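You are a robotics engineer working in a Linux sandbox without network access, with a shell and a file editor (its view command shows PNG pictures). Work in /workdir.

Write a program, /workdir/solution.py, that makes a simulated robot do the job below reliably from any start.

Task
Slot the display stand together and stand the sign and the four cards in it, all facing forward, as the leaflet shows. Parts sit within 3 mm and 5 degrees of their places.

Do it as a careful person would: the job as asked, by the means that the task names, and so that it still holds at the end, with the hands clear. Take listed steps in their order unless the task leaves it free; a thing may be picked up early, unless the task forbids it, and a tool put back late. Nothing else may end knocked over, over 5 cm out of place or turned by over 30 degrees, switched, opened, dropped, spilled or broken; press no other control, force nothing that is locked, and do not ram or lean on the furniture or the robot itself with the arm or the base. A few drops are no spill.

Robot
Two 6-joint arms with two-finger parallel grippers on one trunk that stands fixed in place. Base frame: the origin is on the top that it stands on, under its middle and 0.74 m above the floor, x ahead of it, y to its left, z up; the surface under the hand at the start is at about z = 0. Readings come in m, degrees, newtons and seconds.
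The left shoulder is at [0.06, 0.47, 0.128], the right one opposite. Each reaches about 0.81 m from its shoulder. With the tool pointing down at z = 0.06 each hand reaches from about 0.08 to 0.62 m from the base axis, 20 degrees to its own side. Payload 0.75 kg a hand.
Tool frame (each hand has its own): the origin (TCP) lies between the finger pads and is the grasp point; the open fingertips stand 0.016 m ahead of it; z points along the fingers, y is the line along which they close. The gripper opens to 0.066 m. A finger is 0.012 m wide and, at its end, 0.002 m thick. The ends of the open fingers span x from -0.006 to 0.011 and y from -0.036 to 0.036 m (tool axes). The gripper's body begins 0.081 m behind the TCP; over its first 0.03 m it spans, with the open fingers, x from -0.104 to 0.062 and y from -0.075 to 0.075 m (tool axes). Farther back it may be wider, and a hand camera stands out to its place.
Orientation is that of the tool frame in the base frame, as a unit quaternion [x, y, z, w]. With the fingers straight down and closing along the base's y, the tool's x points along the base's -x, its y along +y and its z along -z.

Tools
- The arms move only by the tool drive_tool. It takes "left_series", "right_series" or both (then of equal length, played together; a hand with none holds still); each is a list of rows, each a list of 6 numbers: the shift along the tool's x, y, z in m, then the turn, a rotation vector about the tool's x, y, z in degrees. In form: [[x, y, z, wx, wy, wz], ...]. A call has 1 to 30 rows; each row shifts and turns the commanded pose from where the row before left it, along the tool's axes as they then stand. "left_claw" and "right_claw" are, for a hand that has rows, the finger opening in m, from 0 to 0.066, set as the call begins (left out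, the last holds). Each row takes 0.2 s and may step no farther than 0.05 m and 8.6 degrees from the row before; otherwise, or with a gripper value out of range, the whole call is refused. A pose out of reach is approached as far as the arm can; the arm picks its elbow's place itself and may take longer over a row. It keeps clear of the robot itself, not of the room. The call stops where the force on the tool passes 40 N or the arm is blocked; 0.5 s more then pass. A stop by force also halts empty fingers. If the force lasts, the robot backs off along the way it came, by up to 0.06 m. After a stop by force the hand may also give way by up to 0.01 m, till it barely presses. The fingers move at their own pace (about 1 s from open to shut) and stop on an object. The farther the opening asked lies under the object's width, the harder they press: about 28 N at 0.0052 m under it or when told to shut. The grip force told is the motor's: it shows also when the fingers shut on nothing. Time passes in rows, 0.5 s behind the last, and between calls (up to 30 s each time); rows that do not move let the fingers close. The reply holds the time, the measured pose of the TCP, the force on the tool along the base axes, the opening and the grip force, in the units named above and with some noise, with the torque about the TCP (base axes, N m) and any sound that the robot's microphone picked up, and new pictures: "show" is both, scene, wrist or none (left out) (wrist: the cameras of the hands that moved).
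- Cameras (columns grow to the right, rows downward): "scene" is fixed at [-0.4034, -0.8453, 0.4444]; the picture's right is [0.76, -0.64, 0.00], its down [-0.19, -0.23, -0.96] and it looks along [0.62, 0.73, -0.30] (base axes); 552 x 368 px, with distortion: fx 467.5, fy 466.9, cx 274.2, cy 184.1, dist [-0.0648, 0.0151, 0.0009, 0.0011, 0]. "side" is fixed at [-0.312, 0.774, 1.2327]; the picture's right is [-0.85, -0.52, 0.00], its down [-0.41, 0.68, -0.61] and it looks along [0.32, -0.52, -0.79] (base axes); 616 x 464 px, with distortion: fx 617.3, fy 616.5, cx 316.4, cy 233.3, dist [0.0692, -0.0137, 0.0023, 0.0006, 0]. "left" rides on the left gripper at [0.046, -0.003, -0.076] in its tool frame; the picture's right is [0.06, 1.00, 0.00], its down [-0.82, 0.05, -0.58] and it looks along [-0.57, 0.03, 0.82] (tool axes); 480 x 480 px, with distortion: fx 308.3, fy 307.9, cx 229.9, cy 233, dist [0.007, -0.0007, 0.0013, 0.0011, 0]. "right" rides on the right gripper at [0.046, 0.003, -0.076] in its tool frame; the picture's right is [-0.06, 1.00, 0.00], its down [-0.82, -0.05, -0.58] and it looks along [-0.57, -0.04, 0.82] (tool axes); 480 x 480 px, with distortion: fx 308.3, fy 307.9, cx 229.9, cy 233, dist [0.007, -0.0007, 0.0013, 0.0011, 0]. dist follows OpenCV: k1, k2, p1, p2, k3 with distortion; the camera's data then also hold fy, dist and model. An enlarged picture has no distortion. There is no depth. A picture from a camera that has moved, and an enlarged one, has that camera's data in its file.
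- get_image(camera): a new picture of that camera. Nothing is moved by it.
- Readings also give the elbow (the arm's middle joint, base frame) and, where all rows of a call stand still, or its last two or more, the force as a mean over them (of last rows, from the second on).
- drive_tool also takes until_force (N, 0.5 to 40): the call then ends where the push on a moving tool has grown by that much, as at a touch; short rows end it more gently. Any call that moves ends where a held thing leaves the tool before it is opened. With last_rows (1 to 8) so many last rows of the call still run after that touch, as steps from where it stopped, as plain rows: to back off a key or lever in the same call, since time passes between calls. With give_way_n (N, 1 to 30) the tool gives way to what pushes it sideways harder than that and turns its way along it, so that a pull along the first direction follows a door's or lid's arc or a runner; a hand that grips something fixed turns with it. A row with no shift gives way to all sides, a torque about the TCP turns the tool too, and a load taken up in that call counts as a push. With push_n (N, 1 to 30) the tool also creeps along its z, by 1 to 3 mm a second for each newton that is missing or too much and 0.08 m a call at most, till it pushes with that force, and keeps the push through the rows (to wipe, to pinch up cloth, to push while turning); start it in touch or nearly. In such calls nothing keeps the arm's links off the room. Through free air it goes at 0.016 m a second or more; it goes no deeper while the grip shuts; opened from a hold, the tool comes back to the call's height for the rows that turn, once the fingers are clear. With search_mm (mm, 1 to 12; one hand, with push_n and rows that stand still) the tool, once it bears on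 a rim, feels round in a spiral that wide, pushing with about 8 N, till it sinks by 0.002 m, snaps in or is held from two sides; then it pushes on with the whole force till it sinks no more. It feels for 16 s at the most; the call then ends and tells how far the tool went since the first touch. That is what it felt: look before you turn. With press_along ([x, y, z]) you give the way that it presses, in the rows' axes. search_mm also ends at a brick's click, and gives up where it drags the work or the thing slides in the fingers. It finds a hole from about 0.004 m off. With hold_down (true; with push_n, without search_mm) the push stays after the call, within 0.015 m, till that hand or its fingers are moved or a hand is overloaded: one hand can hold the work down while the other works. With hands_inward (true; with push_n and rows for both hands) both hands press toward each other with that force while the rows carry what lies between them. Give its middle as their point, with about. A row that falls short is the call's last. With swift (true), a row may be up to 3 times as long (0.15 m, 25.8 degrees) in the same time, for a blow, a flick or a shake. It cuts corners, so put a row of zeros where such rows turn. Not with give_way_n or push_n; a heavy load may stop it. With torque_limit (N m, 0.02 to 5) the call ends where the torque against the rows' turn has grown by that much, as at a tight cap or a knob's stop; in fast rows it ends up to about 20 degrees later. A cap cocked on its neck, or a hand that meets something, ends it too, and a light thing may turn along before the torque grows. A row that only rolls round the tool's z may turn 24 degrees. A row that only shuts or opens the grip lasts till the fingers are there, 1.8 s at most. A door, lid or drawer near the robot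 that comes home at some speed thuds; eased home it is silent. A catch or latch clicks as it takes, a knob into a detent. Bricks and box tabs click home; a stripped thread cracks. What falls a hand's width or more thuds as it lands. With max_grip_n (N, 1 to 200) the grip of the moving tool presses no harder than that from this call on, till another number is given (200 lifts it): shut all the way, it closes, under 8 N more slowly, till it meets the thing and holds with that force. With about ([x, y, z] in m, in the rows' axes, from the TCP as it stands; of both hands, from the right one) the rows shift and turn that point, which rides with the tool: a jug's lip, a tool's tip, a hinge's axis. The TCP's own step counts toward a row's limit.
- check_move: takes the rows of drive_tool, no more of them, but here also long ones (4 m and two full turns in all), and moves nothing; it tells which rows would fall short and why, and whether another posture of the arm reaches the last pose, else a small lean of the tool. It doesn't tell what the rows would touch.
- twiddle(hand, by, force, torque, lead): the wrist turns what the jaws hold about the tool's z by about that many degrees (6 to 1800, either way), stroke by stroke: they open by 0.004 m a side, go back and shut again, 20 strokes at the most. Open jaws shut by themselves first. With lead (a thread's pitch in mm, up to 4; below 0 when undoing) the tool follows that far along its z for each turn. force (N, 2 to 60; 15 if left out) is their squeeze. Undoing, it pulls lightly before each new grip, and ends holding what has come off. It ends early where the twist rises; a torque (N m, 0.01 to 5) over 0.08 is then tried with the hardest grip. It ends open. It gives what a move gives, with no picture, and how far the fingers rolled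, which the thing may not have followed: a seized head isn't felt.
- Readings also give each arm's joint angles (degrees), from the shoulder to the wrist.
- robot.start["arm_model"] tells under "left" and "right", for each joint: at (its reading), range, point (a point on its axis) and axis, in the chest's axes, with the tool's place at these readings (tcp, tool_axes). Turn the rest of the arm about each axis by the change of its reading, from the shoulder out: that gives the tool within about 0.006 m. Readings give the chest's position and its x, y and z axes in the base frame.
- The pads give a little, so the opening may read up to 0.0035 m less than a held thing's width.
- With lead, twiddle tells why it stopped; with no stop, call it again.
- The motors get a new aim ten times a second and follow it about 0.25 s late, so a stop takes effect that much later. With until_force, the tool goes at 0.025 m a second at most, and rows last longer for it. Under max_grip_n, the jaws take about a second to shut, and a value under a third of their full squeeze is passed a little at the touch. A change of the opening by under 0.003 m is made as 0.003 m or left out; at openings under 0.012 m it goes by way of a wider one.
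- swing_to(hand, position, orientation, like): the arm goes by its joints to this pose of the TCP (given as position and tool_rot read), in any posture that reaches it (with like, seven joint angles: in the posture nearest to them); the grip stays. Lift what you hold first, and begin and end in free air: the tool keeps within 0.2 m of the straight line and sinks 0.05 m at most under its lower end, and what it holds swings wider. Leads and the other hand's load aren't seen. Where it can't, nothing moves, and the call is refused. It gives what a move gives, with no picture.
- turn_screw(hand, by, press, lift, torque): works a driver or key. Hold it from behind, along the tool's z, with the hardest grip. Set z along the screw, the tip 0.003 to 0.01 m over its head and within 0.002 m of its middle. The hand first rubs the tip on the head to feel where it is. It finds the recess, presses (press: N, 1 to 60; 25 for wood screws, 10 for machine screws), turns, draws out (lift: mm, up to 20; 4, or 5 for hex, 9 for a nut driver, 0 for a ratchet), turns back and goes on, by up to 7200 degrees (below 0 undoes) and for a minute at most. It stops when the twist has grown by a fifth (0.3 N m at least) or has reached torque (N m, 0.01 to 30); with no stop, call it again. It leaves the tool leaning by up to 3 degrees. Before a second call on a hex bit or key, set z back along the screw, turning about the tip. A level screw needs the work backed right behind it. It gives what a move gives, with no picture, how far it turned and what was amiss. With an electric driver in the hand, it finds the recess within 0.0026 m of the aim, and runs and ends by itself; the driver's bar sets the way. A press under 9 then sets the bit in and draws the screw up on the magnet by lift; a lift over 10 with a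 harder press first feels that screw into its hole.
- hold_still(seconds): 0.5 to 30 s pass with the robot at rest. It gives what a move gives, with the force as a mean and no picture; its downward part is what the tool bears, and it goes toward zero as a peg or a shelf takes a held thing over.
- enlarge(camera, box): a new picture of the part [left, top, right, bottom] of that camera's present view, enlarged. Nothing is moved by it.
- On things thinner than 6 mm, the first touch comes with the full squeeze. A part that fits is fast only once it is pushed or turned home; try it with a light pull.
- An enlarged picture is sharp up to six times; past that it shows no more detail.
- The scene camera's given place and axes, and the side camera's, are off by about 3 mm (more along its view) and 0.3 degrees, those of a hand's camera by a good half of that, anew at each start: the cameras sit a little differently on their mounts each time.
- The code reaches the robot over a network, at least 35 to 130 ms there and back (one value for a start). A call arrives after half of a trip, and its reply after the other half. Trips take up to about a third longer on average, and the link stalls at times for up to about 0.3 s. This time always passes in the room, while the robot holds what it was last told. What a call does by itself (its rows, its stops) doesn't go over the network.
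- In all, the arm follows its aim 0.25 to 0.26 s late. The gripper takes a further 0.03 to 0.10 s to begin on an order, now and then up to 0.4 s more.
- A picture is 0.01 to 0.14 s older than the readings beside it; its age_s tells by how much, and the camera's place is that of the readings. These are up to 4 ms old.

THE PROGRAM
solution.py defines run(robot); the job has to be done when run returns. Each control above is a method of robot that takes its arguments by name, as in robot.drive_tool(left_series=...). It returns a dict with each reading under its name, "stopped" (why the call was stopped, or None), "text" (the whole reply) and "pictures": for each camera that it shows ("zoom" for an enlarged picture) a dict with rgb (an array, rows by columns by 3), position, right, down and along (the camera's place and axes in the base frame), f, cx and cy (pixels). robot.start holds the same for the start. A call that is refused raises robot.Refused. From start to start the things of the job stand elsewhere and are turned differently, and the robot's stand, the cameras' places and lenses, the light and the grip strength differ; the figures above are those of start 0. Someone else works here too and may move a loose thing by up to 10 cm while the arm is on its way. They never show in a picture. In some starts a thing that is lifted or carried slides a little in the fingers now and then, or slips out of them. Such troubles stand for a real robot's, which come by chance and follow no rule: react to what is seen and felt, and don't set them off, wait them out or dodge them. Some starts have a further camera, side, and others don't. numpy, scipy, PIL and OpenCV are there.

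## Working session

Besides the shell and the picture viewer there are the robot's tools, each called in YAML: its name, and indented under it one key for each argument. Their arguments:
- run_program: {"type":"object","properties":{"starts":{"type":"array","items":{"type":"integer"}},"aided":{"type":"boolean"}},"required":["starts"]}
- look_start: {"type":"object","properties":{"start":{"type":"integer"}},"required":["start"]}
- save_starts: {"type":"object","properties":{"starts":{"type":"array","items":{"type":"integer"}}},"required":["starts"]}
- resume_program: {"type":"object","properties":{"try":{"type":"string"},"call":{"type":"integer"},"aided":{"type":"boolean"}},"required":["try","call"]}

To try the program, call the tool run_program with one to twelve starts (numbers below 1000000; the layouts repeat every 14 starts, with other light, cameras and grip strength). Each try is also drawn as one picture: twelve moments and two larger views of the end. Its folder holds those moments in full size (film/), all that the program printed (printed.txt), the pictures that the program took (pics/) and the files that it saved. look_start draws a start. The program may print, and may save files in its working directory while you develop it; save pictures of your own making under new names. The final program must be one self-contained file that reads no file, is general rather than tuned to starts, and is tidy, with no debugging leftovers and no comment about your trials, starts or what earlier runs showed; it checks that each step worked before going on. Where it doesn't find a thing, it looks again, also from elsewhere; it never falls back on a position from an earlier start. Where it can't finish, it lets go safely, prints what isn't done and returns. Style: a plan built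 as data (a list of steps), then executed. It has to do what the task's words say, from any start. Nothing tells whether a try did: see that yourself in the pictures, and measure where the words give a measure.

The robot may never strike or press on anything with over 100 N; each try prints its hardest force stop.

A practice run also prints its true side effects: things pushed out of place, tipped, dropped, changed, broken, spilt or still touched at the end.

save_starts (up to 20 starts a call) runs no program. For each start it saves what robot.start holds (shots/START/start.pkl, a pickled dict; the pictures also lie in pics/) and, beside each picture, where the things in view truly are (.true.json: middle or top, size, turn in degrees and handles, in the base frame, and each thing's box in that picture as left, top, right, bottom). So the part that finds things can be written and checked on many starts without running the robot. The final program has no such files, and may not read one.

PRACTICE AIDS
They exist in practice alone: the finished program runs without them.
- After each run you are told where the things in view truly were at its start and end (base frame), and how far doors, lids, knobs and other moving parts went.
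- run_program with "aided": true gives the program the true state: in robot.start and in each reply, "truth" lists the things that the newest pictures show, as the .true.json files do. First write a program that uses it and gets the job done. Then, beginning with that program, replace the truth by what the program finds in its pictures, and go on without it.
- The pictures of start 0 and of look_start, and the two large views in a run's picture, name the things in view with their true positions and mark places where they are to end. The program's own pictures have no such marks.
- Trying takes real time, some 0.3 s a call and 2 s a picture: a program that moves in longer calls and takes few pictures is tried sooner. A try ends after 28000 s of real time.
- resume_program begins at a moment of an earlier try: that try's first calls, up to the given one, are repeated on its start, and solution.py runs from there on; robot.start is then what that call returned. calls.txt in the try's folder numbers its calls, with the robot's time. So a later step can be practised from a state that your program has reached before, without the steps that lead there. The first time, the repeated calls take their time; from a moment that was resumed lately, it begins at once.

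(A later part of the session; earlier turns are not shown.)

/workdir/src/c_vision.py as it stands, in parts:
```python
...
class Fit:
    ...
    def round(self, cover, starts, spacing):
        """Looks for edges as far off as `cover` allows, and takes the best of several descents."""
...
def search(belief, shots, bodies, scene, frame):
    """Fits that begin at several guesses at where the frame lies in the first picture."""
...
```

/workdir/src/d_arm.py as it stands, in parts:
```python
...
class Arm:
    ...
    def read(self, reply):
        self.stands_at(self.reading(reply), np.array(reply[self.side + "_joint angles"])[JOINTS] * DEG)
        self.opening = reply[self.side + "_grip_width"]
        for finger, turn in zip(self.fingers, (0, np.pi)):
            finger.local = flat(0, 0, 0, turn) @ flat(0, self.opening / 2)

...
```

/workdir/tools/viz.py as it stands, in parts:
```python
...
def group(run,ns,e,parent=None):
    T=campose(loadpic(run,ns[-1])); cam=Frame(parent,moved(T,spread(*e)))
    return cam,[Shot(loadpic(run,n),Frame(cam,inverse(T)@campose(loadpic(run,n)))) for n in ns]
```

```bash
cd /workdir && cat src/e_job.py
```

```text
# ---------------------------------------------------------------- the job

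@dataclass(eq=False)
class Kind:
    """A kind of part and how it is handled. Lengths are in m."""

    shape: Shape
    side: str               # the hand that takes it
    grasp: np.ndarray       # that hand's pose on the part
    foot: float             # its lowest point, over its origin
    top: float              # its highest point
    thickness: float        # between the fingers
    gap: float              # finger opening to take it with
    release: float          # finger opening to leave it with
    clear: float            # from this height over its seat on it touches nothing
    entry: float            # at this height over its seat it enters the tight fit
    play: tuple             # how near to the seat it has to be then, along x and y
    leans: bool = False     # whether it is thin enough to lean in its slot


CHEEK = Kind(cheek_shape(), "left", pointing_down(0.022, 0, 0.062), foot=-0.0115, top=0.080, thickness=0.006,
             gap=0.032, release=0.032, clear=0.0115, entry=0.0115, play=(0.0008, 0.0005))
LEDGE = Kind(ledge_shape(), "left", pointing_down(0, 0, 0.020, -90), foot=0, top=0.022, thickness=0.025,
             gap=0.044, release=0.038, clear=0.013, entry=0.005, play=(0.0005, 0.00025))
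SIGN = Kind(sign_shape(), "right", pointing_down(0, 0, 0.108, 90, -15), foot=0, top=0.122, thickness=0.002,
            gap=0.026, release=0.018, clear=0.012, entry=0.012, play=(0.0004, 0.0007), leans=True)
CARD = Kind(card_shape(), "right", pointing_down(0, 0, 0.098, 90, -15), foot=0, top=0.105, thickness=0.002,
            gap=0.026, release=0.016, clear=0.012, entry=0.012, play=(0.0004, 0.0007), leans=True)

COLOURS = {"pink": (238, 165, 205), "purple": (120, 85, 185), "yellow": (225, 195, 65), "green": (40, 130, 105)}

SURVEY = [
    ("left", "plinth", pointing_down(0.09, 0.03, 0.24)),
    ("left", "plinth", pointing_down(0.17, 0.13, 0.24, -90)),
    ("left", "board", pointing_down(0.0, 0.24, 0.2)),
    ("left", "board", pointing_down(0.06, 0.30, 0.2, -90)),
    ("right", "plinth", pointing_down(0.17, -0.1, 0.24, 90)),
    ("right", "plinth", pointing_down(0.09, -0.03, 0.24)),
    ("right", "rack", pointing_down(-0.02, -0.25, 0.25)),
]

LOOKOUTS = {
    "plinth": [("left", pointing_down(0.17, 0.20, 0.26, -90)), ("right", pointing_down(0.17, -0.20, 0.26, 90))],
    "board": [("left", pointing_down(0.06, 0.36, 0.26, -90)), ("left", pointing_down(0.0, 0.24, 0.26)),
              ("left", pointing_down(0.2, 0.34, 0.26, -90))],
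    "rack": [("right", pointing_down(-0.02, -0.25, 0.27)), ("right", pointing_down(0.04, -0.36, 0.27, 60))],
}

LOOSE, FORK = 0.0065, 0.018
FULL_LEAN, PROPPED = 4.8 * DEG, 2 * DEG

NUDGED = spread(4, 4, 0.1, 0.1, 0.1, 3)
MOVED = spread(50, 50, 0.1, 0.1, 0.1, 18)
SLID = spread(3, 0.1, 7, 0.1, 4, 0.1)


@dataclass(eq=False)
class Step:
    """Puts the named part on its seat, which is given in the host's axes."""

    name: str
    kind: Kind
    host: str
    seat: tuple


PLAN = [
    Step("right cheek", CHEEK, "plinth", (0, -0.060, 0.020)),
    Step("left cheek", CHEEK, "plinth", (0, 0.060, 0.020)),
    Step("front ledge", LEDGE, "plinth", (-0.044, 0, 0.027)),
    Step("middle ledge", LEDGE, "plinth", (0, 0, 0.057)),
    Step("top ledge", LEDGE, "plinth", (0.044, 0, 0.087)),
    Step("sign", SIGN, "top ledge", (0, 0, 0.010)),
    Step("purple card", CARD, "middle ledge", (0, 0.041, 0.010)),
    Step("yellow card", CARD, "middle ledge", (0, -0.041, 0.010)),
    Step("green card", CARD, "front ledge", (0, 0.041, 0.010)),
    Step("pink card", CARD, "front ledge", (0, -0.041, 0.010)),
]


class World:
    """The things on the table, and what the hands' cameras tell of them."""

    def __init__(self, robot):
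        self.belief = Belief()
        self.arms = {side: Arm(robot, side, self.belief) for side in ("left", "right")}
        self.parts, self.found = [], set()
        self.plinth = self.add_part("plinth", None, flat(0.17, 0), plinth_shape(), spread(25, 20, 0.1, 0.05, 0.05, 9))
        board = Frame(None, flat(0.2, 0.245, 0.02), block_shape(((-72, -48, -12), (72, 48, -0.5))), "board")
        rack = Frame(None, flat(0.15, -0.255, 0.008), block_shape(((-160, -98, 0), (15, 98, 12))), "rack")
        self.groups = {"plinth": self.plinth, "board": board, "rack": rack}
        for holder in (board, rack):
            self.belief.reset(holder, spread(18, 18, 0.5, 0.1, 0.1, 6))
        for y in (-0.035, 0.035):
            self.add_part("cheek", board, flat(0, y), CHEEK.shape, spread(0.7, 0.7, 0.2, 0.7, 0.1, 0.3))
        for x in (-0.100, -0.156, -0.212):
            self.add_part("ledge", board, flat(x, 0, -0.012), LEDGE.shape, spread(2.5, 5, 0.2, 0.1, 0.1, 2))
        self.add_part("sign", rack, flat(0, 0), SIGN.shape, spread(1, 1, 0.5, 0.1, 1.5, 0.3))
        for x, y in product((-0.0715, -0.1415), (0.053, -0.053)):
            self.add_part("card", rack, flat(x, y), CARD.shape, spread(1.5, 1, 0.5, 0.1, 2, 0.4))
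        hands = [frame for arm in self.arms.values() for frame in (arm.hand, *arm.fingers)]
        self.scene = [*self.parts, board, rack, *hands]

    def add_part(self, name, parent, local, shape, sigma):
        self.parts.append(self.belief.reset(Frame(parent, local, shape, name), sigma))
        return self.parts[-1]

    def headroom(self, arm, pose, margin):
        """How far the hand, with what it holds, has to be raised from a pose to pass over the things below."""
        things = [body for body in self.scene if not any(body.rides_on(each.hand) for each in self.arms.values())]
        points = np.concatenate([apply(body.pose, body.shape.hull) for body in things])
        points = points[np.linalg.norm(points[:, :2] - pose[:2, 3], axis=1) < 0.2]
        lifts = [0.0]
        for body in (body for body in self.scene if body.rides_on(arm.hand)):
            there = pose @ inverse(arm.hand.pose) @ body.pose
            boxes = body.shape.boxes + np.array([[-margin], [margin]])
            enter, leave = crossings(boxes, apply(inverse(there), points), -there[2, :3])
            floor = there[2, 3] + np.min(boxes * there[2, :3], axis=1).sum(axis=1).min()
            lifts += [leave[enter < leave].max(initial=-1), -floor]
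        return max(lifts)

    def travel(self, arm, goal, height=0.0, opening=None):
        """Takes a hand to a pose: at this height at least, and else as low as the things on the way allow."""
        start = arm.hand.pose
        poses = [between(start, goal, share) for share in np.linspace(0, 1, int(distance(start, goal) / 0.012) + 2)]
        places = np.array([pose[:3, 3] for pose in poses])
        lifts = np.array([self.headroom(arm, raised(pose, -0.008), 0.010) for pose in poses])
        gaps = np.linalg.norm(places[:, None, :2] - places[:, :2], axis=2)
        levels = np.maximum(np.max(places[:, 2] + lifts - gaps, axis=1), height)
        levels = np.minimum(np.maximum.accumulate(levels), np.maximum.accumulate(levels[::-1])[::-1])
        arm.move(goal, opening=opening, via=[raised(pose, level - pose[2, 3]) for pose, level in zip(poses, levels)])

    def in_view(self, shots, part):
        return sum(len(visible_edges(shot, part, self.scene, 12)["index"]) for shot in shots)

    def best_fit(self, shots, wanted, doubts):
        """Fits the wanted parts and the steady ones around them; then again for each frame that may have moved."""
        steady = [part for part in self.found if part.shape not in (SIGN.shape, CARD.shape) or not part.rides_on(self.plinth)]
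        bodies = [part for part in self.parts if part in wanted or part in steady and self.in_view(shots, part) > 8]
        best = Fit(self.belief, shots, bodies, self.scene).run(24)
        bar = best.score + 5
        for frame, *doubt in doubts:
            for fit in search(self.belief.blurred(frame, *doubt), shots, bodies, self.scene, frame):
                apart = all(np.linalg.norm((fit.poses[part] - other.pose)[:3, 3]) > 0.02 for part in wanted
                            for other in self.found if other.shape is part.shape and not other.rides_on(frame) and other is not part)
                if fit.score > bar and apart:
                    best, bar = fit, fit.score
        return best

    def look(self, shots, wanted, *doubts):
        """Brings the belief up to date, if the pictures show the wanted parts."""
        fit = self.best_fit(shots, wanted, doubts)
        if not wanted or any(fit.support[part] < 0.42 or fit.seen[part] < 12 for part in wanted):
            return False
        self.belief.adopt(fit)
        self.found.update(wanted)
        return True

    def members(self, group, shots):
        """Those parts of a group that the pictures should show well."""
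        return [part for part in self.parts if part.rides_on(group) and self.in_view(shots, part) > 20]

    def survey(self):
        """Finds all parts from several sides, which also tells how the arms' readings are off."""
        for side, name, view in SURVEY:
            arm, group = self.arms[side], self.groups[name]
            self.travel(arm, view, 0.2, FULL_OPENING)
            shots = [arm.shoot()]
            wanted = self.members(group, shots)
            if not self.look(shots, wanted, (group, NUDGED)) and not self.look(shots, wanted, (group, MOVED)):
                raise Trouble(f"the {name} was not found")
        self.name_cards(shots[0])

    def name_cards(self, shot):
        cards = [part for part in self.parts if part.name == "card"]
        grid = np.array([(-1.5, y, z) for y in range(-30, 31, 6) for z in range(20, 100, 6)]) * MM
        tints = []
        for card in cards:
            points = apply(card.pose, grid)
            pixels = shot.project(points)
            shown = shot.inside(pixels) & ~hidden(shot.camera.pose[:3, 3], points, self.scene)
            tint = np.median(shot.colours(pixels[shown]), axis=0)
            tints.append(tint / tint.sum())
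        names = min(permutations(COLOURS), key=lambda names: sum(
            np.linalg.norm(tint - np.divide(COLOURS[name], sum(COLOURS[name]))) for tint, name in zip(tints, names)))
        for card, name in zip(cards, names):
            card.name = name + " card"

    def find(self, part):
        """Looks from one place after another for a part that is not where it was."""
        nearest = min(self.groups.values(), key=lambda group: abs(group.pose[1, 3] - part.pose[1, 3]))
        for side, view in LOOKOUTS[nearest.name]:
            arm = self.arms[side]
            if any(other.rides_on(arm.hand) for other in self.parts):
                continue
            self.travel(arm, view, 0.26, FULL_OPENING)
            movers = [frame for frame in (part, *self.groups.values()) if part.rides_on(frame)]
            if self.look([arm.shoot()], [part], *((frame, MOVED) for frame in dict.fromkeys(movers))):
                return
        raise Trouble(f"the {part.name} was not found")


class Job:
    """Carries out the steps of the plan."""

    def __init__(self, robot):
        self.world = World(robot)
        self.belief, self.arms = self.world.belief, self.world.arms
        self.chosen = {"plinth": self.world.plinth}
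        self.done = []

    def seat(self, step, height=0.0):
        return self.chosen[step.host].pose @ rigid(step.seat) @ flat(0, 0, height)

    def offset(self, step):
        return twist(inverse(self.seat(step)) @ self.chosen[step.name].pose)

    def in_place(self, step):
        part, kind = self.chosen[step.name], step.kind
        offset = self.offset(step)
        return offset[2] < 0.002 and np.linalg.norm(offset[:2]) < 0.003 and abs(offset[3]) < 2 * DEG

    def lean(self, step):
        return self.offset(step)[4]

    def upright(self, step):
        return abs(self.lean(step)) * step.kind.top / 2 < 0.0017

    # ------------------------------------------------------------ looking at the stand

    def watch(self, side):
        """Puts a hand where its camera sees the front of the stand from the side."""
        x, y = self.world.plinth.pose[:2, 3]
        view = (pointing_down(max(x - 0.19, -0.03), y + 0.19, 0.2, -44, -20) if side == "left"
                else pointing_down(max(x - 0.11, 0.04), y - 0.21, 0.2, 60, -12))
        arm = self.arms[side]
        if np.linalg.norm((arm.hand.pose - view)[:3, 3]) > 0.025:
            self.world.travel(arm, view, 0.2, FULL_OPENING)
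        return arm

    def sight(self, step):
        """Measures, with both hands' cameras, how the step's part lies to its seat."""
        world, part, arm = self.world, self.chosen[step.name], self.arms[step.kind.side]
        watcher = self.watch("left" if arm.side == "right" else "right")
        outline = part.shape.points[::10]
        shots = [watcher.shoot(np.r_[apply(part.pose, outline), apply(self.seat(step), outline)]), arm.shoot()]
        self.belief.blur(world.plinth, spread(0.4, 0.4, 0, 0, 0, 0.2))
        self.belief.blur(part, spread(0.3, 0.3, 0.3, 0.3, 0.3, 0.3))
        stand = [self.chosen[name] for name in ("plinth", *(done.name for done in self.done if not done.kind.leans))]
        wanted = [part, max(stand, key=lambda member: world.in_view(shots, member))]
        doubts = [(part, SLID, arm.hand)] if part.rides_on(arm.hand) else []
        if not world.look(shots, wanted, *doubts) and not world.look(shots, wanted, (world.plinth, NUDGED)):
            raise Trouble(f"the {step.name} or the stand is not where it should be")

    # ------------------------------------------------------------ taking

    def take(self, step):
        world, part, kind = self.world, self.chosen[step.name], step.kind
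        arm = self.arms[kind.side]
        above = kind.top + 0.036 - kind.grasp[2, 3]
        for _ in range(4):
            world.travel(arm, raised(part.pose @ kind.grasp, above), 0.14 if kind.side == "left" else 0.2, FULL_OPENING)
            self.belief.blur(part, spread(0.5, 0.5, 0.1, 0.1, 0.1, 0.3))
            if world.look([arm.shoot()], [part], (part, NUDGED)):
                arm.move(raised(part.pose @ kind.grasp, above - 0.012), 0.0025, opening=kind.gap)
                arm.move(part.pose @ kind.grasp, 0.0015, pace=0.01)
                arm.grip(0)
                if abs(arm.opening - kind.thickness) < 0.003:
                    break
                arm.grip(kind.gap)
            arm.move(raised(arm.hand.pose, above), pace=0.012)
            world.find(part)
        else:
            raise Trouble(f"the {step.name} could not be gripped")
        part.attach(arm.hand)
        held = twist(kind.grasp @ part.local)
        closing = np.abs(kind.grasp[:3, 1])
        part.local = inverse(kind.grasp) @ rigid(held[:3] * (1 - closing), held[3:] * closing)
        self.belief.reset(part, spread(2, 0.6, 2, 0.6, 1.5, 0.7), arm.hand)
        arm.move(raised(arm.hand.pose, 0.025), pace=0.008)

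    # ------------------------------------------------------------ fitting

    def lead(self, step, height):
        """The part's pose on its way in. A card leads with its inner corner, which cannot tip the ledge."""
        outward = np.sign(step.seat[1]) if step.kind.leans else 0
        return self.seat(step, height) @ rigid((0, -0.0006 * outward, 0), (2 * DEG * outward, 0, 0))

    def over(self, step, height, ahead=0.0, aside=0.0):
        """The hand's pose that holds the part so far over, in front of and beside its seat."""
        return self.lead(step, height) @ flat(-ahead, aside) @ inverse(self.chosen[step.name].local)

    def carry(self, step):
        kind, arm = step.kind, self.arms[step.kind.side]
        self.watch("left" if arm.side == "right" else "right")
        self.world.travel(arm, self.over(step, kind.clear + 0.023, 0.012, 0.006 if arm.side == "left" else -0.006))
        self.sight(step)

    def enter(self, step):
        """Leads the part's foot into its fit and tells whether it went in."""
        kind, arm = step.kind, self.arms[step.kind.side]
        foot = Frame(self.chosen[step.name], flat(0, 0, kind.foot))
        mouth = kind.foot + kind.entry
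        arm.move(self.over(step, kind.clear + 0.011, 0.001), 0.002)
        arm.move(self.over(step, kind.entry + 0.006), pace=0.004)
        self.sight(step)
        for press in (0.003, 0.004, 0.005, 0.006, 0.007, 0.008):
            arm.line_up(foot, self.lead(step, mouth), kind.play)
            arm.lower(foot, self.lead(step, mouth - press))
            if self.offset(step)[2] < kind.entry - 0.003:
                arm.follow(arm.path([self.over(step, -0.002)], 0.003), learn=False)
                break
        self.sight(step)
        return self.offset(step)[2] < 0.55 * kind.entry

    def settle(self, step):
        """The part is no longer held: it lies about on its seat."""
        part = self.chosen[step.name]
        part.parent, part.local = self.chosen[step.host], rigid(step.seat)
        self.belief.reset(part, spread(0.5, 0.8, 1.5, 0.7, 2.5 if step.kind.leans else 1, 0.4))

    def leave(self, step):
        kind, arm = step.kind, self.arms[step.kind.side]
        if kind.leans:
            arm.grip(LOOSE)
        arm.grip(kind.release)
        self.settle(step)
        arm.move(raised(arm.hand.pose, kind.top + 0.04 - kind.grasp[2, 3]), pace=0.012)
        self.sight(step)

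    def lose(self, step):
        """Looks for a part that has slipped out of the fingers."""
        part, arm = self.chosen[step.name], self.arms[step.kind.side]
        part.attach(None)
        raise Trouble("slipped")

    def do(self, step):
        spare = [part for part in self.world.parts if part not in self.chosen.values() and step.name.endswith(part.name)]
        part = self.chosen[step.name] = spare[0]
        for _ in range(3):
            try:
                self.take(step)
                self.carry(step)
                if not any(self.enter(step) for _ in range(6)):
                    raise Trouble(f"the {step.name} does not go in")
                self.leave(step)
            except Slipped:
                self.lose(step)
                continue
            if self.in_place(step):
                self.done.append(step)
                return
        raise Trouble(f"the {step.name} does not stay in its place")

    # ------------------------------------------------------------ finishing

    def inspect(self):
        """Looks at the whole stand from both sides."""
        points = np.concatenate([apply(part.pose, part.shape.points[::10]) for part in self.chosen.values()])
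        shots = [self.watch(side).shoot(points) for side in self.arms]
        self.belief.blur(self.world.plinth, spread(1, 1, 0, 0, 0, 0.5))
        for step in self.done:
            if step.kind.leans:
                part = self.chosen[step.name]
                self.belief.blur(part, spread(0.3, 0.3, 0.1, 0.1, 3, 0.2))
                self.world.look(shots, [part])

    def straighten(self, step):
        """Tips a leaning plate upright with one finger.

        At full lean its foot lies against the slot's other wall, and that wall then keeps it from falling on.
        """
        kind, arm = step.kind, self.arms[step.kind.side]
        way, lever, free = np.sign(self.lean(step)), kind.top - 0.008, (FORK - kind.thickness) / 2

        def fork(lean, aside=0.0, height=0.004):
            return self.seat(step) @ flat(way * (lean * lever + aside), 0, kind.top + height - kind.grasp[2, 3]) @ kind.grasp

        self.world.travel(arm, fork(abs(self.lean(step)), height=0.036), 0.2, FORK)
        self.sight(step)
        arm.move(fork(way * self.lean(step), height=0.024), 0.0015)
        arm.move(fork(way * self.lean(step)), pace=0.006)
        if way * self.lean(step) < FULL_LEAN - DEG:
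            arm.move(fork(FULL_LEAN, 0.002), pace=0.003, opening=LOOSE)
        arm.move(fork(PROPPED, -free), pace=0.002, opening=FORK)
        for _ in range(3):
            self.settle(step)
            self.sight(step)
            short = way * self.lean(step)
            if short < 0.4 * DEG or arm.opening < LOOSE:
                break
            arm.grip(max(arm.opening - 2 * short * lever, 2 * kind.thickness))
        arm.grip(FORK)
        arm.move(raised(arm.hand.pose, 0.035), pace=0.008)

    def finish(self):
        for _ in range(16):
            self.inspect()
            leaning = [step for step in self.done if step.kind.leans and not self.upright(step)]
            if not leaning:
                break
            self.straighten(leaning[-1])


def run(robot):
    job = Job(robot)
    job.world.survey()
    for step in PLAN:
        job.do(step)
    job.finish()
```

```bash
cd /workdir && cat tools/dev.py tools/hooks.py tools/replay.py tools/brief.sh tools/build.py tools/mont.py; ls runs | tail -30; cat scratch/t1.py
```

```text
# ---- development hooks (not part of the final program)
import pickle, time, traceback, copy
from PIL import Image
np.set_printoptions(precision=2, suppress=True, linewidth=220, floatmode='fixed', sign=' ')
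LOG = []; DEV = dict(calls=0, looks=0, job=None)
def say(*a): LOG.append(f"[{DEV['calls']}] " + ' '.join(str(x) for x in a))
def six(t): return np.r_[t[:3] * 1000, t[3:] / DEG]
def overlay(shot, bodies, scene):
    im = np.clip(shot.raw, 0, 255).astype(np.uint8).copy()
    for b in bodies:
        e = visible_edges(shot, b, scene, 9)
        if not len(e['index']): continue
        o, s = edge_candidates(shot, e, np.full(len(e['index']), 4.))
        noise = np.hypot(0.6, 0.12e-3 * shot.f / e["points"][:, 2])
        m = (s * np.exp(-0.25 * (o / noise[:, None]) ** 2)).max(1)
        for u, mm in zip(e['pixels'], m):
            cv2.circle(im, tuple(np.int32(np.round(u * 16))), 14, (0, 255, 0) if mm > 0.4 else (255, 0, 0), -1, cv2.LINE_AA, 4)
    return im[::-1, ::-1]
def wrap(cls, name, after=None, before=None):
    old = getattr(cls, name)
    def new(self, *a, **k):
        if before: before(self, *a, **k)
        r = old(self, *a, **k)
        if after: after(self, r, *a, **k)
        return r
    setattr(cls, name, new)
wrap(Shot, '__init__', lambda s, r, p, c: setattr(s, 'raw', p['rgb']))
def frames_of(j): return list(dict.fromkeys([*j.belief.frames, *j.world.scene]))
def dump_state(j, shots=(), wanted=(), doubts=()):
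    frames = frames_of(j); ix = lambda f: None if f is None else frames.index(f)
    return dict(start=DEV['start'], chosen={k: ix(f) for k, f in j.chosen.items()}, done=[s.name for s in j.done], calls=DEV['calls'], looks=DEV['looks'],
                arms={s: {k: copy.deepcopy(v) for k, v in a.__dict__.items() if isinstance(v, (np.ndarray, float, int, type(None))) and k != 'robot'} for s, a in j.arms.items()},
                frames=[(f.name, ix(f.parent), f.local.copy(), getattr(f, 'angles', None), getattr(f, 'errors', None)) for f in frames],
                cover=j.belief.cover.copy(), found=[ix(f) for f in j.world.found], wanted=[ix(f) for f in wanted],
                doubts=[[ix(x) if isinstance(x, Frame) else x for x in d] for d in doubts],
                shots=[(ix(s.camera), s.f, s.centre, cv2.imencode('.png', s.raw)[1]) for s in shots])
def before_fit(w, shots, wanted, doubts):
    DEV['t'] = time.process_time(); DEV['prior'] = [inverse(shots[0].camera.pose) @ x.pose for x in wanted]
    DEV['blob'] = dump_state(DEV['job'], shots, wanted, doubts); DEV['belief'] = w.belief
def after_fit(w, f, shots, wanted, doubts):
    DEV['looks'] += 1; n = DEV['looks']; f.place(f.state)
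    DEV['line'] = (f'{time.process_time() - DEV["t"]:.1f}s z2={f.state @ f.state:.0f}' + (' WIDE ' if f.belief is not w.belief else ' ')
        + ' '.join(f"{'*' if b in wanted else ''}{b.name[:4]}:{f.support[b] * 100:.0f}/{f.seen[b]}" for b in f.bodies)
        + (f" mv {six(twist(inverse(DEV['prior'][0]) @ inverse(shots[0].camera.pose) @ wanted[0].pose)).round(1).tolist()}" if wanted else ''))
    Image.fromarray(np.concatenate([overlay(s, f.bodies, w.scene) for s in shots], 1)).save(f'look{n:03d}.jpg', quality=92)
    f.place(0 * f.state); pickle.dump(DEV['blob'], open(f'look{n:03d}.pkl', 'wb'))
wrap(World, 'best_fit', after_fit, before_fit)
wrap(World, 'look', lambda w, ok, *a: say(f"look{DEV['looks']}", 'OK' if ok else 'FAIL', DEV['line']))
wrap(Job, '__init__', lambda j, r, robot: DEV.update(job=j))
def snap(j, *a):
    pickle.dump(dump_state(j), open(f"snap{DEV['calls']:04d}.pkl", 'wb'))
def fill(j, b):
    for a in j.arms.values(): a.expect_drift()
    fr = frames_of(j)
    for f, (name, p, local, ang, err) in zip(fr, b['frames']):
        f.name = name; f.parent = None if p is None else fr[p]; f.local = local
        if ang is not None: f.angles = ang; f.shift(err)
    j.belief.cover = b['cover']; j.world.found = {fr[i] for i in b['found']}; j.chosen = {k: fr[i] for k, i in b['chosen'].items()}
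    j.done = [s for s in PLAN if s.name in b['done']]
    for s, d in b['arms'].items(): j.arms[s].__dict__.update(d)
    return fr
def restore(robot, path):
    b = pickle.load(open(path, 'rb')); robot.start = DEV['start'] = b['start']; DEV.update(calls=b['calls'], looks=b['looks'])
    j = Job(robot); fill(j, b)
    return j
MOVES = []
def before_follow(a, path, *x, **k): DEV['f'] = (a.joints.angles.copy(), a.aim.copy(), a.bias.copy())
def after_follow(a, r, path, *x, **k): MOVES.append((DEV['calls'], a.side, *DEV['f'], np.array(path), a.aim.copy(), a.joints.angles.copy(), k.get('learn', True), DEV['last'][a.side + '_ft_force']))
wrap(Arm, 'follow', after_follow, before_follow)
class Spy:
    def __init__(s, robot): s._r = robot; s.start = robot.start; s.Refused = robot.Refused
    def __getattr__(s, name):
        def call(**k):
            r = getattr(s._r, name)(**k); DEV['calls'] += 1; DEV['last'] = r
            if r.get('stopped'): say('STOPPED', r['stopped'])
            if 'sound' in r.get('text', '') or 'heard' in r.get('text', ''): say('SOUND', [l for l in r['text'].split('\n') if 'sound' in l or 'heard' in l])
            return r
        return call
HOOKS
plain_run = run
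def run(robot):
    if 'arm_model' in robot.start: DEV['start'] = {k: v if k != 'pictures' else {c: {a: b for a, b in p.items() if a != 'rgb'} for c, p in v.items()} for k, v in robot.start.items()}
    try: plain_run(Spy(robot))
    except Exception as e:
        say(traceback.format_exc()); print('EXC', repr(e)[:200])
    j = DEV['job']; snap(j); pickle.dump(MOVES, open('moves.pkl', 'wb'))
    for s, a in j.arms.items(): say(s, 'errors', a.joints.errors / DEG, 'mount', six(twist(inverse(a.mount) @ a.camera.local)), 'bias', (a.bias / DEG).ravel())
    open('log.txt', 'w').write('\n'.join(LOG) + '\n')
r1 = lambda v: np.round(v, 1).tolist()
wrap(Job, 'do', None, lambda j, step: (say('=====', step.name), snap(j)))
wrap(Job, 'finish', None, lambda j: (say('===== finish'), snap(j)))
wrap(Job, 'straighten', None, lambda j, s: (say('===== straighten', s.name), snap(j)))
wrap(World, 'find', None, lambda w, p: say('===== FIND', p.name))
wrap(Job, 'inspect', lambda j, r: say('  leans', {s.name: r1(j.offset(s)[4] / DEG) for s in j.done if s.kind.leans}))
wrap(Arm, 'move', lambda a, r, goal, *x, **k: say('  move', a.side, r1(goal[:3, 3] * 1000), 'err', r1(six(twist(inverse(goal) @ a.hand.pose)))))
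wrap(Arm, 'grip', lambda a, r, o: say('  grip', o, a.opening, DEV['last'][a.side + '_finger_force']))
wrap(Job, 'sight', lambda j, r, s: say('  offset', r1(six(j.offset(s))), *(('inhand', r1(six(twist(s.kind.grasp @ j.chosen[s.name].local)))) if j.chosen[s.name].parent is j.arms[s.kind.side].hand else ())))
wrap(Arm, 'line_up', lambda a, r, f, g, p: say('  line_up', r1(six(a.course(f, g)[1])), 'z', r1((f.pose - g)[2, 3] * 1000)))
wrap(Job, 'enter', lambda j, r, s: say('  enter', r))
wrap(Arm, 'lower', lambda a, r, f, g: say('  lower', r1(six(twist(inverse(g) @ f.pose))), 'goal z', r1(g[2, 3] * 1000)))
import glob,pickle,sys,json,time,re
for _f in sorted(glob.glob('/workdir/src/*.py')): exec(open(_f).read())
from PIL import Image
np.set_printoptions(precision=2, suppress=True, linewidth=220, floatmode='fixed', sign=' ')
_d=open('/workdir/tools/dev.py').read(); exec(_d[_d.index('def six('):_d.index('def wrap(')]); exec(_d[_d.index('def frames_of('):_d.index('def dump_state(')]); exec(_d[_d.index('def fill('):_d.index('def restore(')])
def sheet(ims,cols,out,sc=1):
    h=max(i.shape[0] for i in ims); w=max(i.shape[1] for i in ims); rows=(len(ims)+cols-1)//cols
    W=np.zeros((h*rows,w*cols,3),np.uint8)
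    for k,i in enumerate(ims): W[(k//cols)*h:(k//cols)*h+i.shape[0],(k%cols)*w:(k%cols)*w+i.shape[1]]=i
    if sc!=1: W=cv2.resize(W,None,fx=sc,fy=sc,interpolation=cv2.INTER_AREA if sc<1 else cv2.INTER_CUBIC)
    Image.fromarray(W).save(out)
def load(run,n):
    b=pickle.load(open(f'{run}/look{n:03d}.pkl','rb'))
    class R: start=b['start']
    j=Job(R); fr=fill(j,b); shots=[]
    for c,f,ce,png in b['shots']:
        rgb=cv2.imdecode(png,1); s=Shot(dict(f=f,cx=ce[0],cy=ce[1],rgb=rgb),fr[c]); s.raw=rgb; shots.append(s)
    return j,shots,[fr[i] for i in b['wanted']],[[fr[a] if type(a) is int else a for a in d] for d in b['doubts']]
def line(f,wanted=()): return f'score={f.score:.0f} z2={f.state @ f.state:.0f} '+' '.join(f"{'*' if b in wanted else ''}{b.name[:4]}:{f.support[b] * 100:.0f}/{f.seen[b]}" for b in f.bodies)
#!/bin/bash
for d in /workdir/runs/$1_start*; do echo "## $(basename $d)"; grep -h "===== \|STOPPED\|SOUND\|FAIL\|WIDE\|enter False\|leans\|NOTE" $d/log.txt | python3 -c "
import sys,re
out=[]
for l in sys.stdin:
    n,t=re.match(r'\[(\d+)\]\s*(.*)',l).groups()
    if 'leans' in t: out.append('L'+str(list(eval(t[6:]).values())).replace(' ',''))
    elif 'enter False' in t: out.append('F')
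    elif t.startswith('===== straighten'): out.append('S:'+t.split()[2])
    elif t.startswith('====='): out.append(t[6:].replace(' card','').replace(' cheek','C').replace(' ledge','L'))
    elif 'WIDE' in t and 'FAIL' not in t:
        if int(n)>14: out.append(t.split()[0]+':wide'+(t[t.index('mv')+3:].replace(' ','') if 'mv' in t else ''))
    elif 'FAIL' in t: out.append(t.split()[0]+':FAIL')
    else: out.append('['+n+']'+t[:90].split(';')[0])
print(' '.join(out))
"; tail -8 $d/log.txt | grep -h "Error\|Trouble" | cut -c1-200; done
import sys,glob
src=''.join(open(f).read() for f in sorted(glob.glob('/workdir/src/*.py')))
if 'final' not in sys.argv:
    hooks=open('/workdir/tools/hooks.py').read()+''.join(open(f).read() for f in sys.argv[1:])
    src+=open('/workdir/tools/dev.py').read().replace('HOOKS\n',hooks)
open('/workdir/solution.py','w').write(src)
compile(src,'solution.py','exec')
import sys
from PIL import Image, ImageDraw
import os
out=sys.argv[1]; cols=int(sys.argv[2]); fs=sys.argv[3:]
rot=os.environ.get('ROT'); sc=float(os.environ.get('SC',1))
ims=[Image.open(f).convert('RGB') for f in fs]
if rot: ims=[i.rotate(180) for i in ims]
ims=[i.resize((int(i.width*sc),int(i.height*sc)),Image.LANCZOS) for i in ims]
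w=max(i.width for i in ims);h=max(i.height for i in ims)
rows=(len(ims)+cols-1)//cols
W=Image.new('RGB',(w*cols,h*rows))
for k,im in enumerate(ims):
    W.paste(im,((k%cols)*w,(k//cols)*h))
    ImageDraw.Draw(W).text(((k%cols)*w+3,(k//cols)*h+3),os.path.basename(fs[k]),fill=(255,255,0))
W.save(out)
015_start18
015_start19
015_start20
015_start21
015_start22
015_start23
015_start24
015_start25
015_start26
015_start27
016_start19
016_start23
016_start27
016_start28
016_start29
016_start30
017_start29
018_start29
019_start31
019_start32
019_start33
019_start34
019_start35
019_start36
019_start37
019_start38
019_start39
019_start40
019_start41
019_start42
exec(open('/workdir/tools/replay.py').read())
run,n=sys.argv[1],int(sys.argv[2])
j,shots,wanted,doubts=load(run,n); w=j.world
steady=[p for p in w.found if p.shape not in (SIGN.shape,CARD.shape) or not p.rides_on(w.plinth)]
bodies=[p for p in w.parts if p in wanted or p in steady and w.in_view(shots,p)>8]
def show(tag,f):
    a=wanted[0].local.copy(); f.place(f.state); d=six(twist(inverse(a)@wanted[0].local)); f.place(0*f.state)
    print(tag,line(f,wanted),d.round(1))
for s in (24,24*4): show(f'narrow{s}',Fit(w.belief,shots,bodies,w.scene).run(s))
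for fr,*d in doubts:
    for f in search(w.belief.blurred(fr,*d),shots,bodies,w.scene,fr): show('wide',f)
```

View /workdir/start0/pics/000_side.png

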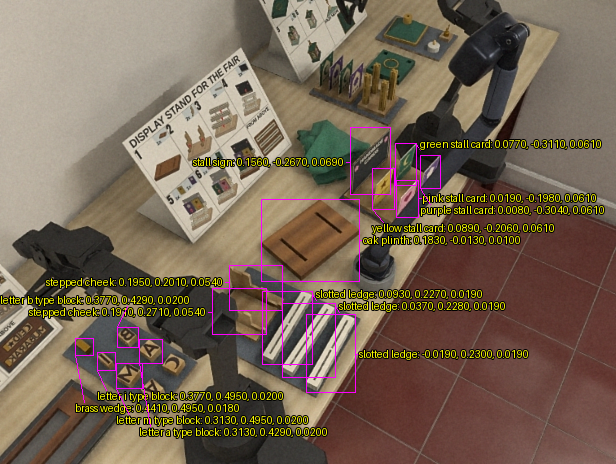

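```bash
cd /workdir && cp -r src old/src4 && ls -d runs/*start5 runs/*start16 runs/*start14 runs/*start38; for d in $(ls -d runs/*start5 runs/*start16); do echo $d; grep -h "STOPPED\|SOUND" $d/log.txt | cut -c1-250; ls $d | head -5; done; ls runs/019_start38 | grep -v look | head -40
```

```text
runs/004_start5
runs/012_start5
runs/014_start14
runs/014_start16
runs/019_start38
runs/004_start5
calls.txt
film
film.png
pics
printed.txt
runs/012_start5
[85] STOPPED stopped in row 4 (left hand): the held thing left the tool; the commanded pose is now the measured one
calls.txt
film
film.png
log.txt
look001.jpg
runs/014_start16
[151] STOPPED stopped in row 4 (left hand): the held thing left the tool; the commanded pose is now the measured one
calls.txt
film
film.png
log.txt
look001.jpg
calls.txt
film
film.png
log.txt
moves.pkl
pics
printed.txt
snap0014.pkl
snap0049.pkl
snap0077.pkl
snap0086.pkl
solution.pygrep: runs/004_start5/log.txt: No such file or directory
```

View /workdir/runs/012_start5/film.png

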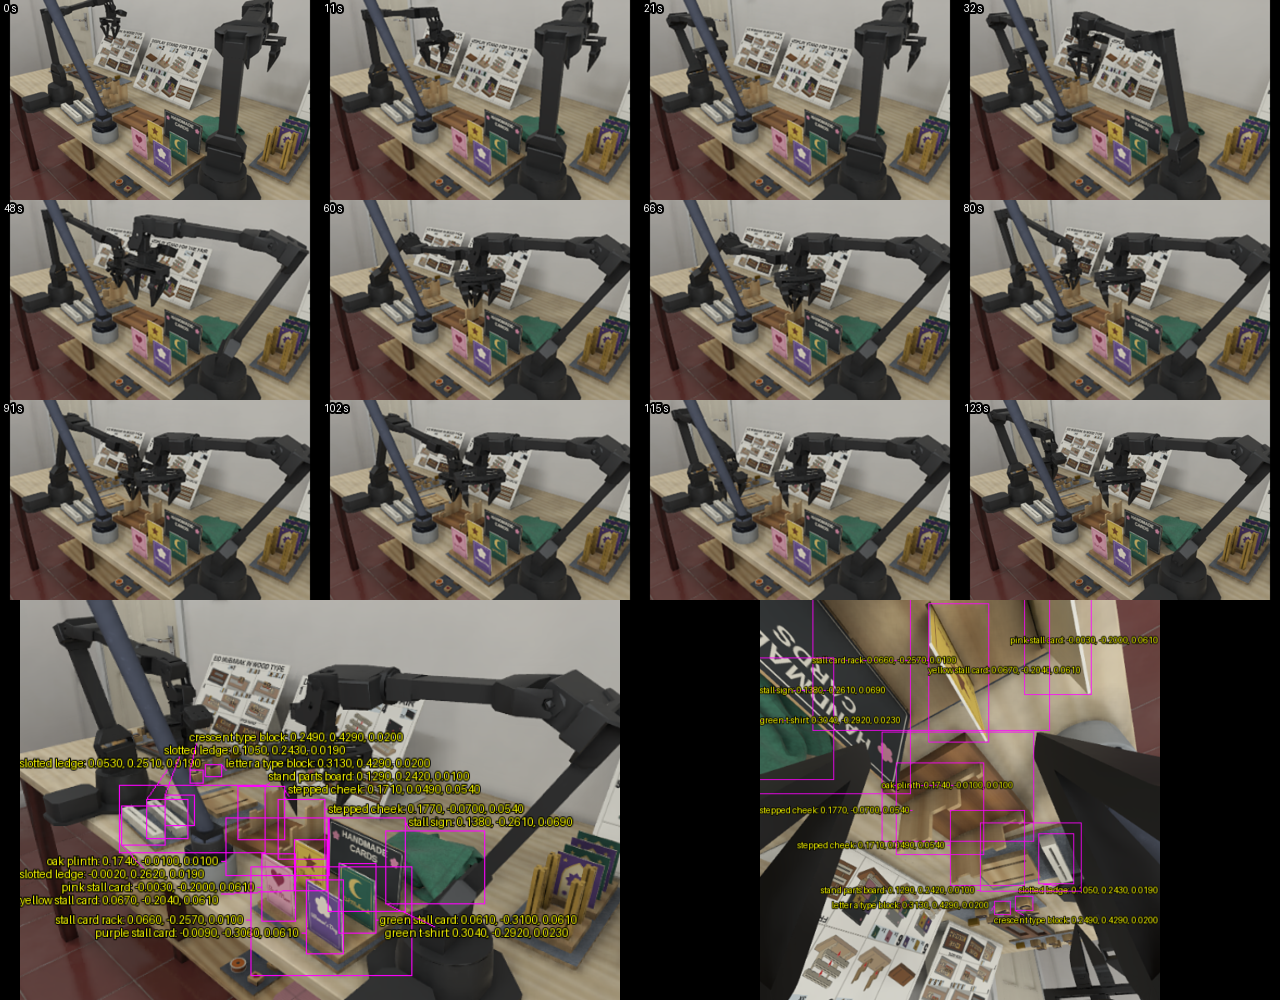

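View /workdir/runs/014_start16/film.png

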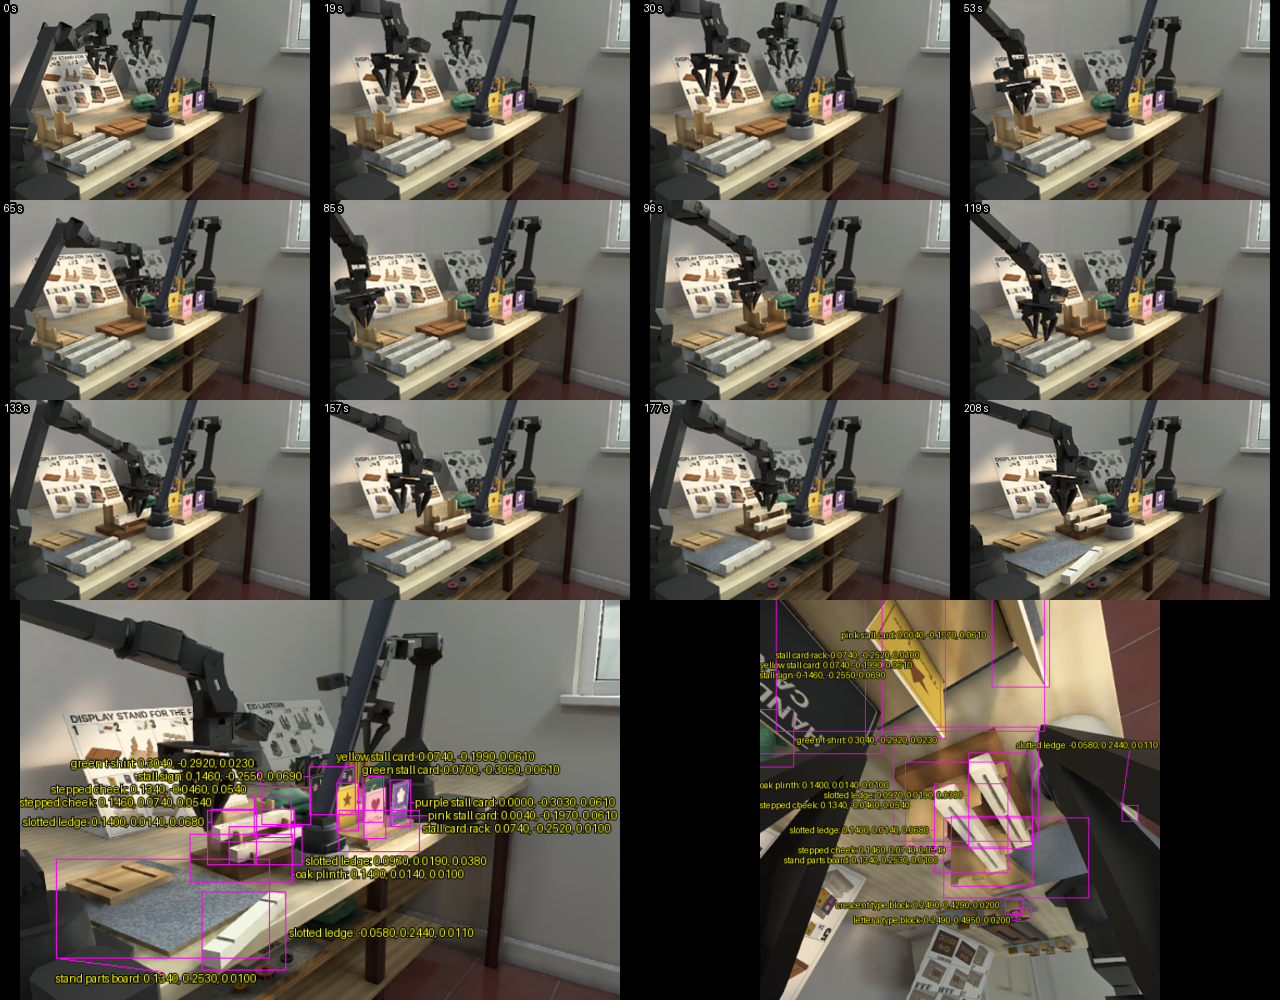

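```bash
cd /workdir && python3 - <<'E'
import glob,re
for d in sorted(glob.glob('runs/01[2-9]_start*')):
    try: L=open(d+'/log.txt').read().split('\n')
    except: continue
    part=None; last=None; out=[]
    for l in L:
        m=re.search(r'===== (.*)',l)
        if m: part=m.group(1); last=None
        m=re.search(r'inhand (\[.*\])',l)
        if m:
            v=eval(m.group(1))
            if last is None and (v[2]<-4.5 or max(map(abs,v[3:]))>5): out.append(f'{part}:first {v}')
            elif last is not None and (v[2]-last[2]<-3): out.append(f'{part}:later dz {v[2]-last[2]:.1f}')
            last=v
    if out: print(d[5:],'; '.join(out))
E
```

```text
Traceback (most recent call last):
  File "<stdin>", line 11, in <module>
  File "<string>", line 1
    [-1.10 -0.07  0.26 -0.19  0.32 -0.08]
     ^^^^^^^^^^^^^^^^^^^^^^^
SyntaxError: invalid syntax. Perhaps you forgot a comma?
```

```bash
cd /workdir && cat > tools/slides.py <<'E'
import glob,re,sys
for d in sorted(sum((glob.glob(f'runs/{p}_start*') for p in sys.argv[1:]),[])):
    try: L=open(d+'/log.txt').read().split('\n')
    except: continue
    part=None; last=None; out=[]
    for l in L:
        m=re.search(r'===== (.*)',l)
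        if m: part=m.group(1); last=None
        m=re.search(r'inhand \[(.*)\]',l)
        if m:
            v=[round(float(x),1) for x in m.group(1).replace(',',' ').split()]
            if last is None and (v[2]<-4.5 or max(map(abs,v[3:]))>5): out.append(f'{part}:first {v}')
            elif last is not None and (v[2]-last[2]<-3): out.append(f'{part}:later dz {v[2]-last[2]:.1f}')
            last=v
    if out: print(d[5:],'; '.join(out))
E
python3 tools/slides.py '01[2-9]'
```

```text
012_start6 left cheek:first [3.0, -0.5, -5.3, -0.6, -3.4, -0.2]
014_start17 green card:later dz -6.8
015_start22 right cheek:later dz -5.9; sign:first [-0.0, -1.1, -6.1, -0.2, -0.1, -0.1]
019_start32 green card:first [-0.1, -1.0, -6.1, -0.2, 0.1, 0.1]
019_start33 top ledge:first [-0.1, -0.8, -16.4, -1.1, 0.7, -0.3]
019_start34 sign:later dz -3.6
019_start36 yellow card:later dz -11.4
019_start39 right cheek:first [0.6, -0.3, -5.7, -0.3, -1.2, -0.3]
```

```bash
cd /workdir && cat > tools/supports.py <<'E'
import glob,re,sys,collections,numpy as np
S=collections.defaultdict(list)
for d in sorted(sum((glob.glob(f'runs/{p}_start*') for p in sys.argv[1:]),[])):
    L=open(d+'/log.txt').read().split('\n'); part='survey'; k=0
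    for i,l in enumerate(L):
        m=re.search(r'===== (.*)',l)
        if m: part=m.group(1); k=0
        if re.search(r'look\d+ (OK|FAIL)',l):
            w=re.findall(r'\*(\w+):(\d+)/(\d+)',l); sight='offset' in L[i+1]
            kind='survey' if part=='survey' else 'sight' if sight else 'take' if not part.startswith(('fin','str','FIND')) else 'inspect'
            for j,(n,s,c) in enumerate(w):
                n={'purp':'card','yell':'card','gree':'card','pink':'card'}.get(n,n)
                S[kind+('+' if sight and j!=len(w)-1 else ''),n].append((int(s),int(c),d[5:]+':'+l.split()[1]))
for k in sorted(S):
    v=sorted(S[k]); print(k,len(v),'median',v[len(v)//2][0],'low',[(a,b,c) for a,b,c in v[:3]])
E
python3 tools/supports.py 019; grep -n "front ledge" -A14 runs/019_start38/log.txt | cut -c1-220
```

```text
('inspect', 'card') 168 median 64 low [(48, 78, '019_start41:look70'), (50, 93, '019_start40:look64'), (51, 82, '019_start36:look68')]
('inspect', 'ledg') 4 median 53 low [(24, 113, '019_start31:look71'), (24, 113, '019_start31:look72'), (53, 162, '019_start38:look20')]
('inspect', 'sign') 44 median 73 low [(24, 190, '019_start31:look71'), (24, 190, '019_start31:look72'), (47, 157, '019_start31:look66')]
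('sight', 'card') 233 median 83 low [(67, 125, '019_start42:look46'), (68, 117, '019_start42:look56'), (68, 160, '019_start36:look55')]
('sight', 'chee') 96 median 74 low [(60, 277, '019_start40:look12'), (60, 279, '019_start40:look17'), (62, 195, '019_start40:look9')]
('sight', 'ledg') 146 median 67 low [(56, 363, '019_start40:look27'), (56, 376, '019_start40:look32'), (57, 376, '019_start35:look32')]
('sight', 'sign') 97 median 76 low [(43, 193, '019_start36:look79'), (47, 199, '019_start36:look80'), (54, 199, '019_start39:look67')]
('sight+', 'chee') 22 median 65 low [(49, 108, '019_start34:look22'), (59, 108, '019_start40:look20'), (60, 106, '019_start40:look21')]
('sight+', 'ledg') 432 median 71 low [(45, 187, '019_start33:look41'), (47, 91, '019_start36:look80'), (48, 182, '019_start40:look34')]
('sight+', 'plin') 118 median 76 low [(61, 95, '019_start35:look16'), (61, 133, '019_start35:look17'), (61, 137, '019_start40:look17')]
('survey', 'card') 48 median 72 low [(58, 29, '019_start36:look7'), (60, 21, '019_start33:look7'), (62, 30, '019_start41:look7')]
('survey', 'chee') 37 median 65 low [(55, 69, '019_start40:look3'), (56, 65, '019_start38:look3'), (57, 64, '019_start40:look3')]
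('survey', 'ledg') 72 median 70 low [(53, 136, '019_start40:look4'), (54, 155, '019_start40:look3'), (56, 169, '019_start37:look3')]
('survey', 'plin') 48 median 71 low [(56, 160, '019_start40:look1'), (59, 151, '019_start36:look6'), (59, 160, '019_start40:look6')]
('survey', 'sign') 12 median 82 low [(75, 48, '019_start41:look7'), (76, 47, '019_start35:look7'), (77, 47, '019_start36:look7')]
('take', 'card') 44 median 85 low [(52, 51, '019_start40:look43'), (53, 50, '019_start36:look42'), (63, 48, '019_start40:look38')]
('take', 'chee') 25 median 76 low [(26, 114, '019_start34:look21'), (56, 80, '019_start37:look8'), (62, 74, '019_start40:look8')]
('take', 'ledg') 35 median 66 low [(29, 186, '019_start38:look18'), (46, 167, '019_start40:look18'), (49, 167, '019_start40:look23')]
('take', 'sign') 11 median 79 low [(68, 60, '019_start40:look33'), (69, 55, '019_start36:look37'), (71, 57, '019_start41:look33')]
68:[77] ===== front ledge
69-[78]   move left [115.6, 237.5, 66.3] err [-0.1, -0.6, 1.1, -0.2, -0.3, 0.5]
70-[79] look18 FAIL 1.8s z2=14 WIDE plin:76/55 chee:57/14 chee:67/60 *ledg:29/186 ledg:81/110 mv [9.9, 3.0, -0.2, 0.1, -0.1, -1.1]
71-[80]   move left [114.9, 236.8, 102.9] err [2.5, 1.5, 2.1, 0.3, 0.3, -0.2]
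72-[80] ===== FIND ledge
73-[81]   move left [60.0, 360.0, 260.0] err [-1.3, 2.0, 0.2, -0.2, 0.6, -0.3]
74-[82] look19 OK 2.8s z2=25 WIDE plin:63/47 chee:49/42 chee:59/48 *ledg:76/104 ledg:73/83 ledg:65/104 sign:48/23 yell:61/20 gree:55/15 pink:61/20 purp:40/18 mv [25.1, 18.2, 0.9, 0.0, 0.2, -0.8]
75-[83]   move left [139.4, 255.0, 66.2] err [1.0, 0.4, 1.8, -0.1, -0.3, -0.3]
76-[84] look20 OK 1.3s z2=5 plin:71/61 chee:67/44 *ledg:53/162 ledg:88/43 mv [-0.8, 0.4, 0.2, 0.4, -0.1, 0.2]
77-[85]   move left [138.5, 255.5, 54.3] err [-0.0, -0.4, -0.2, 0.2, 0.1, -0.0]
78-[86] STOPPED stopped in row 5 (left hand): the force on the tool passed its limit at 50 N (the readings are from after the stop); the commanded pose is now the measured one
79-[86] Traceback (most recent call last):
80-  File "solution.py", line 1275, in run
81-    try: plain_run(Spy(robot))
82-         ~~~~~~~~~^^^^^^^^^^^^
```

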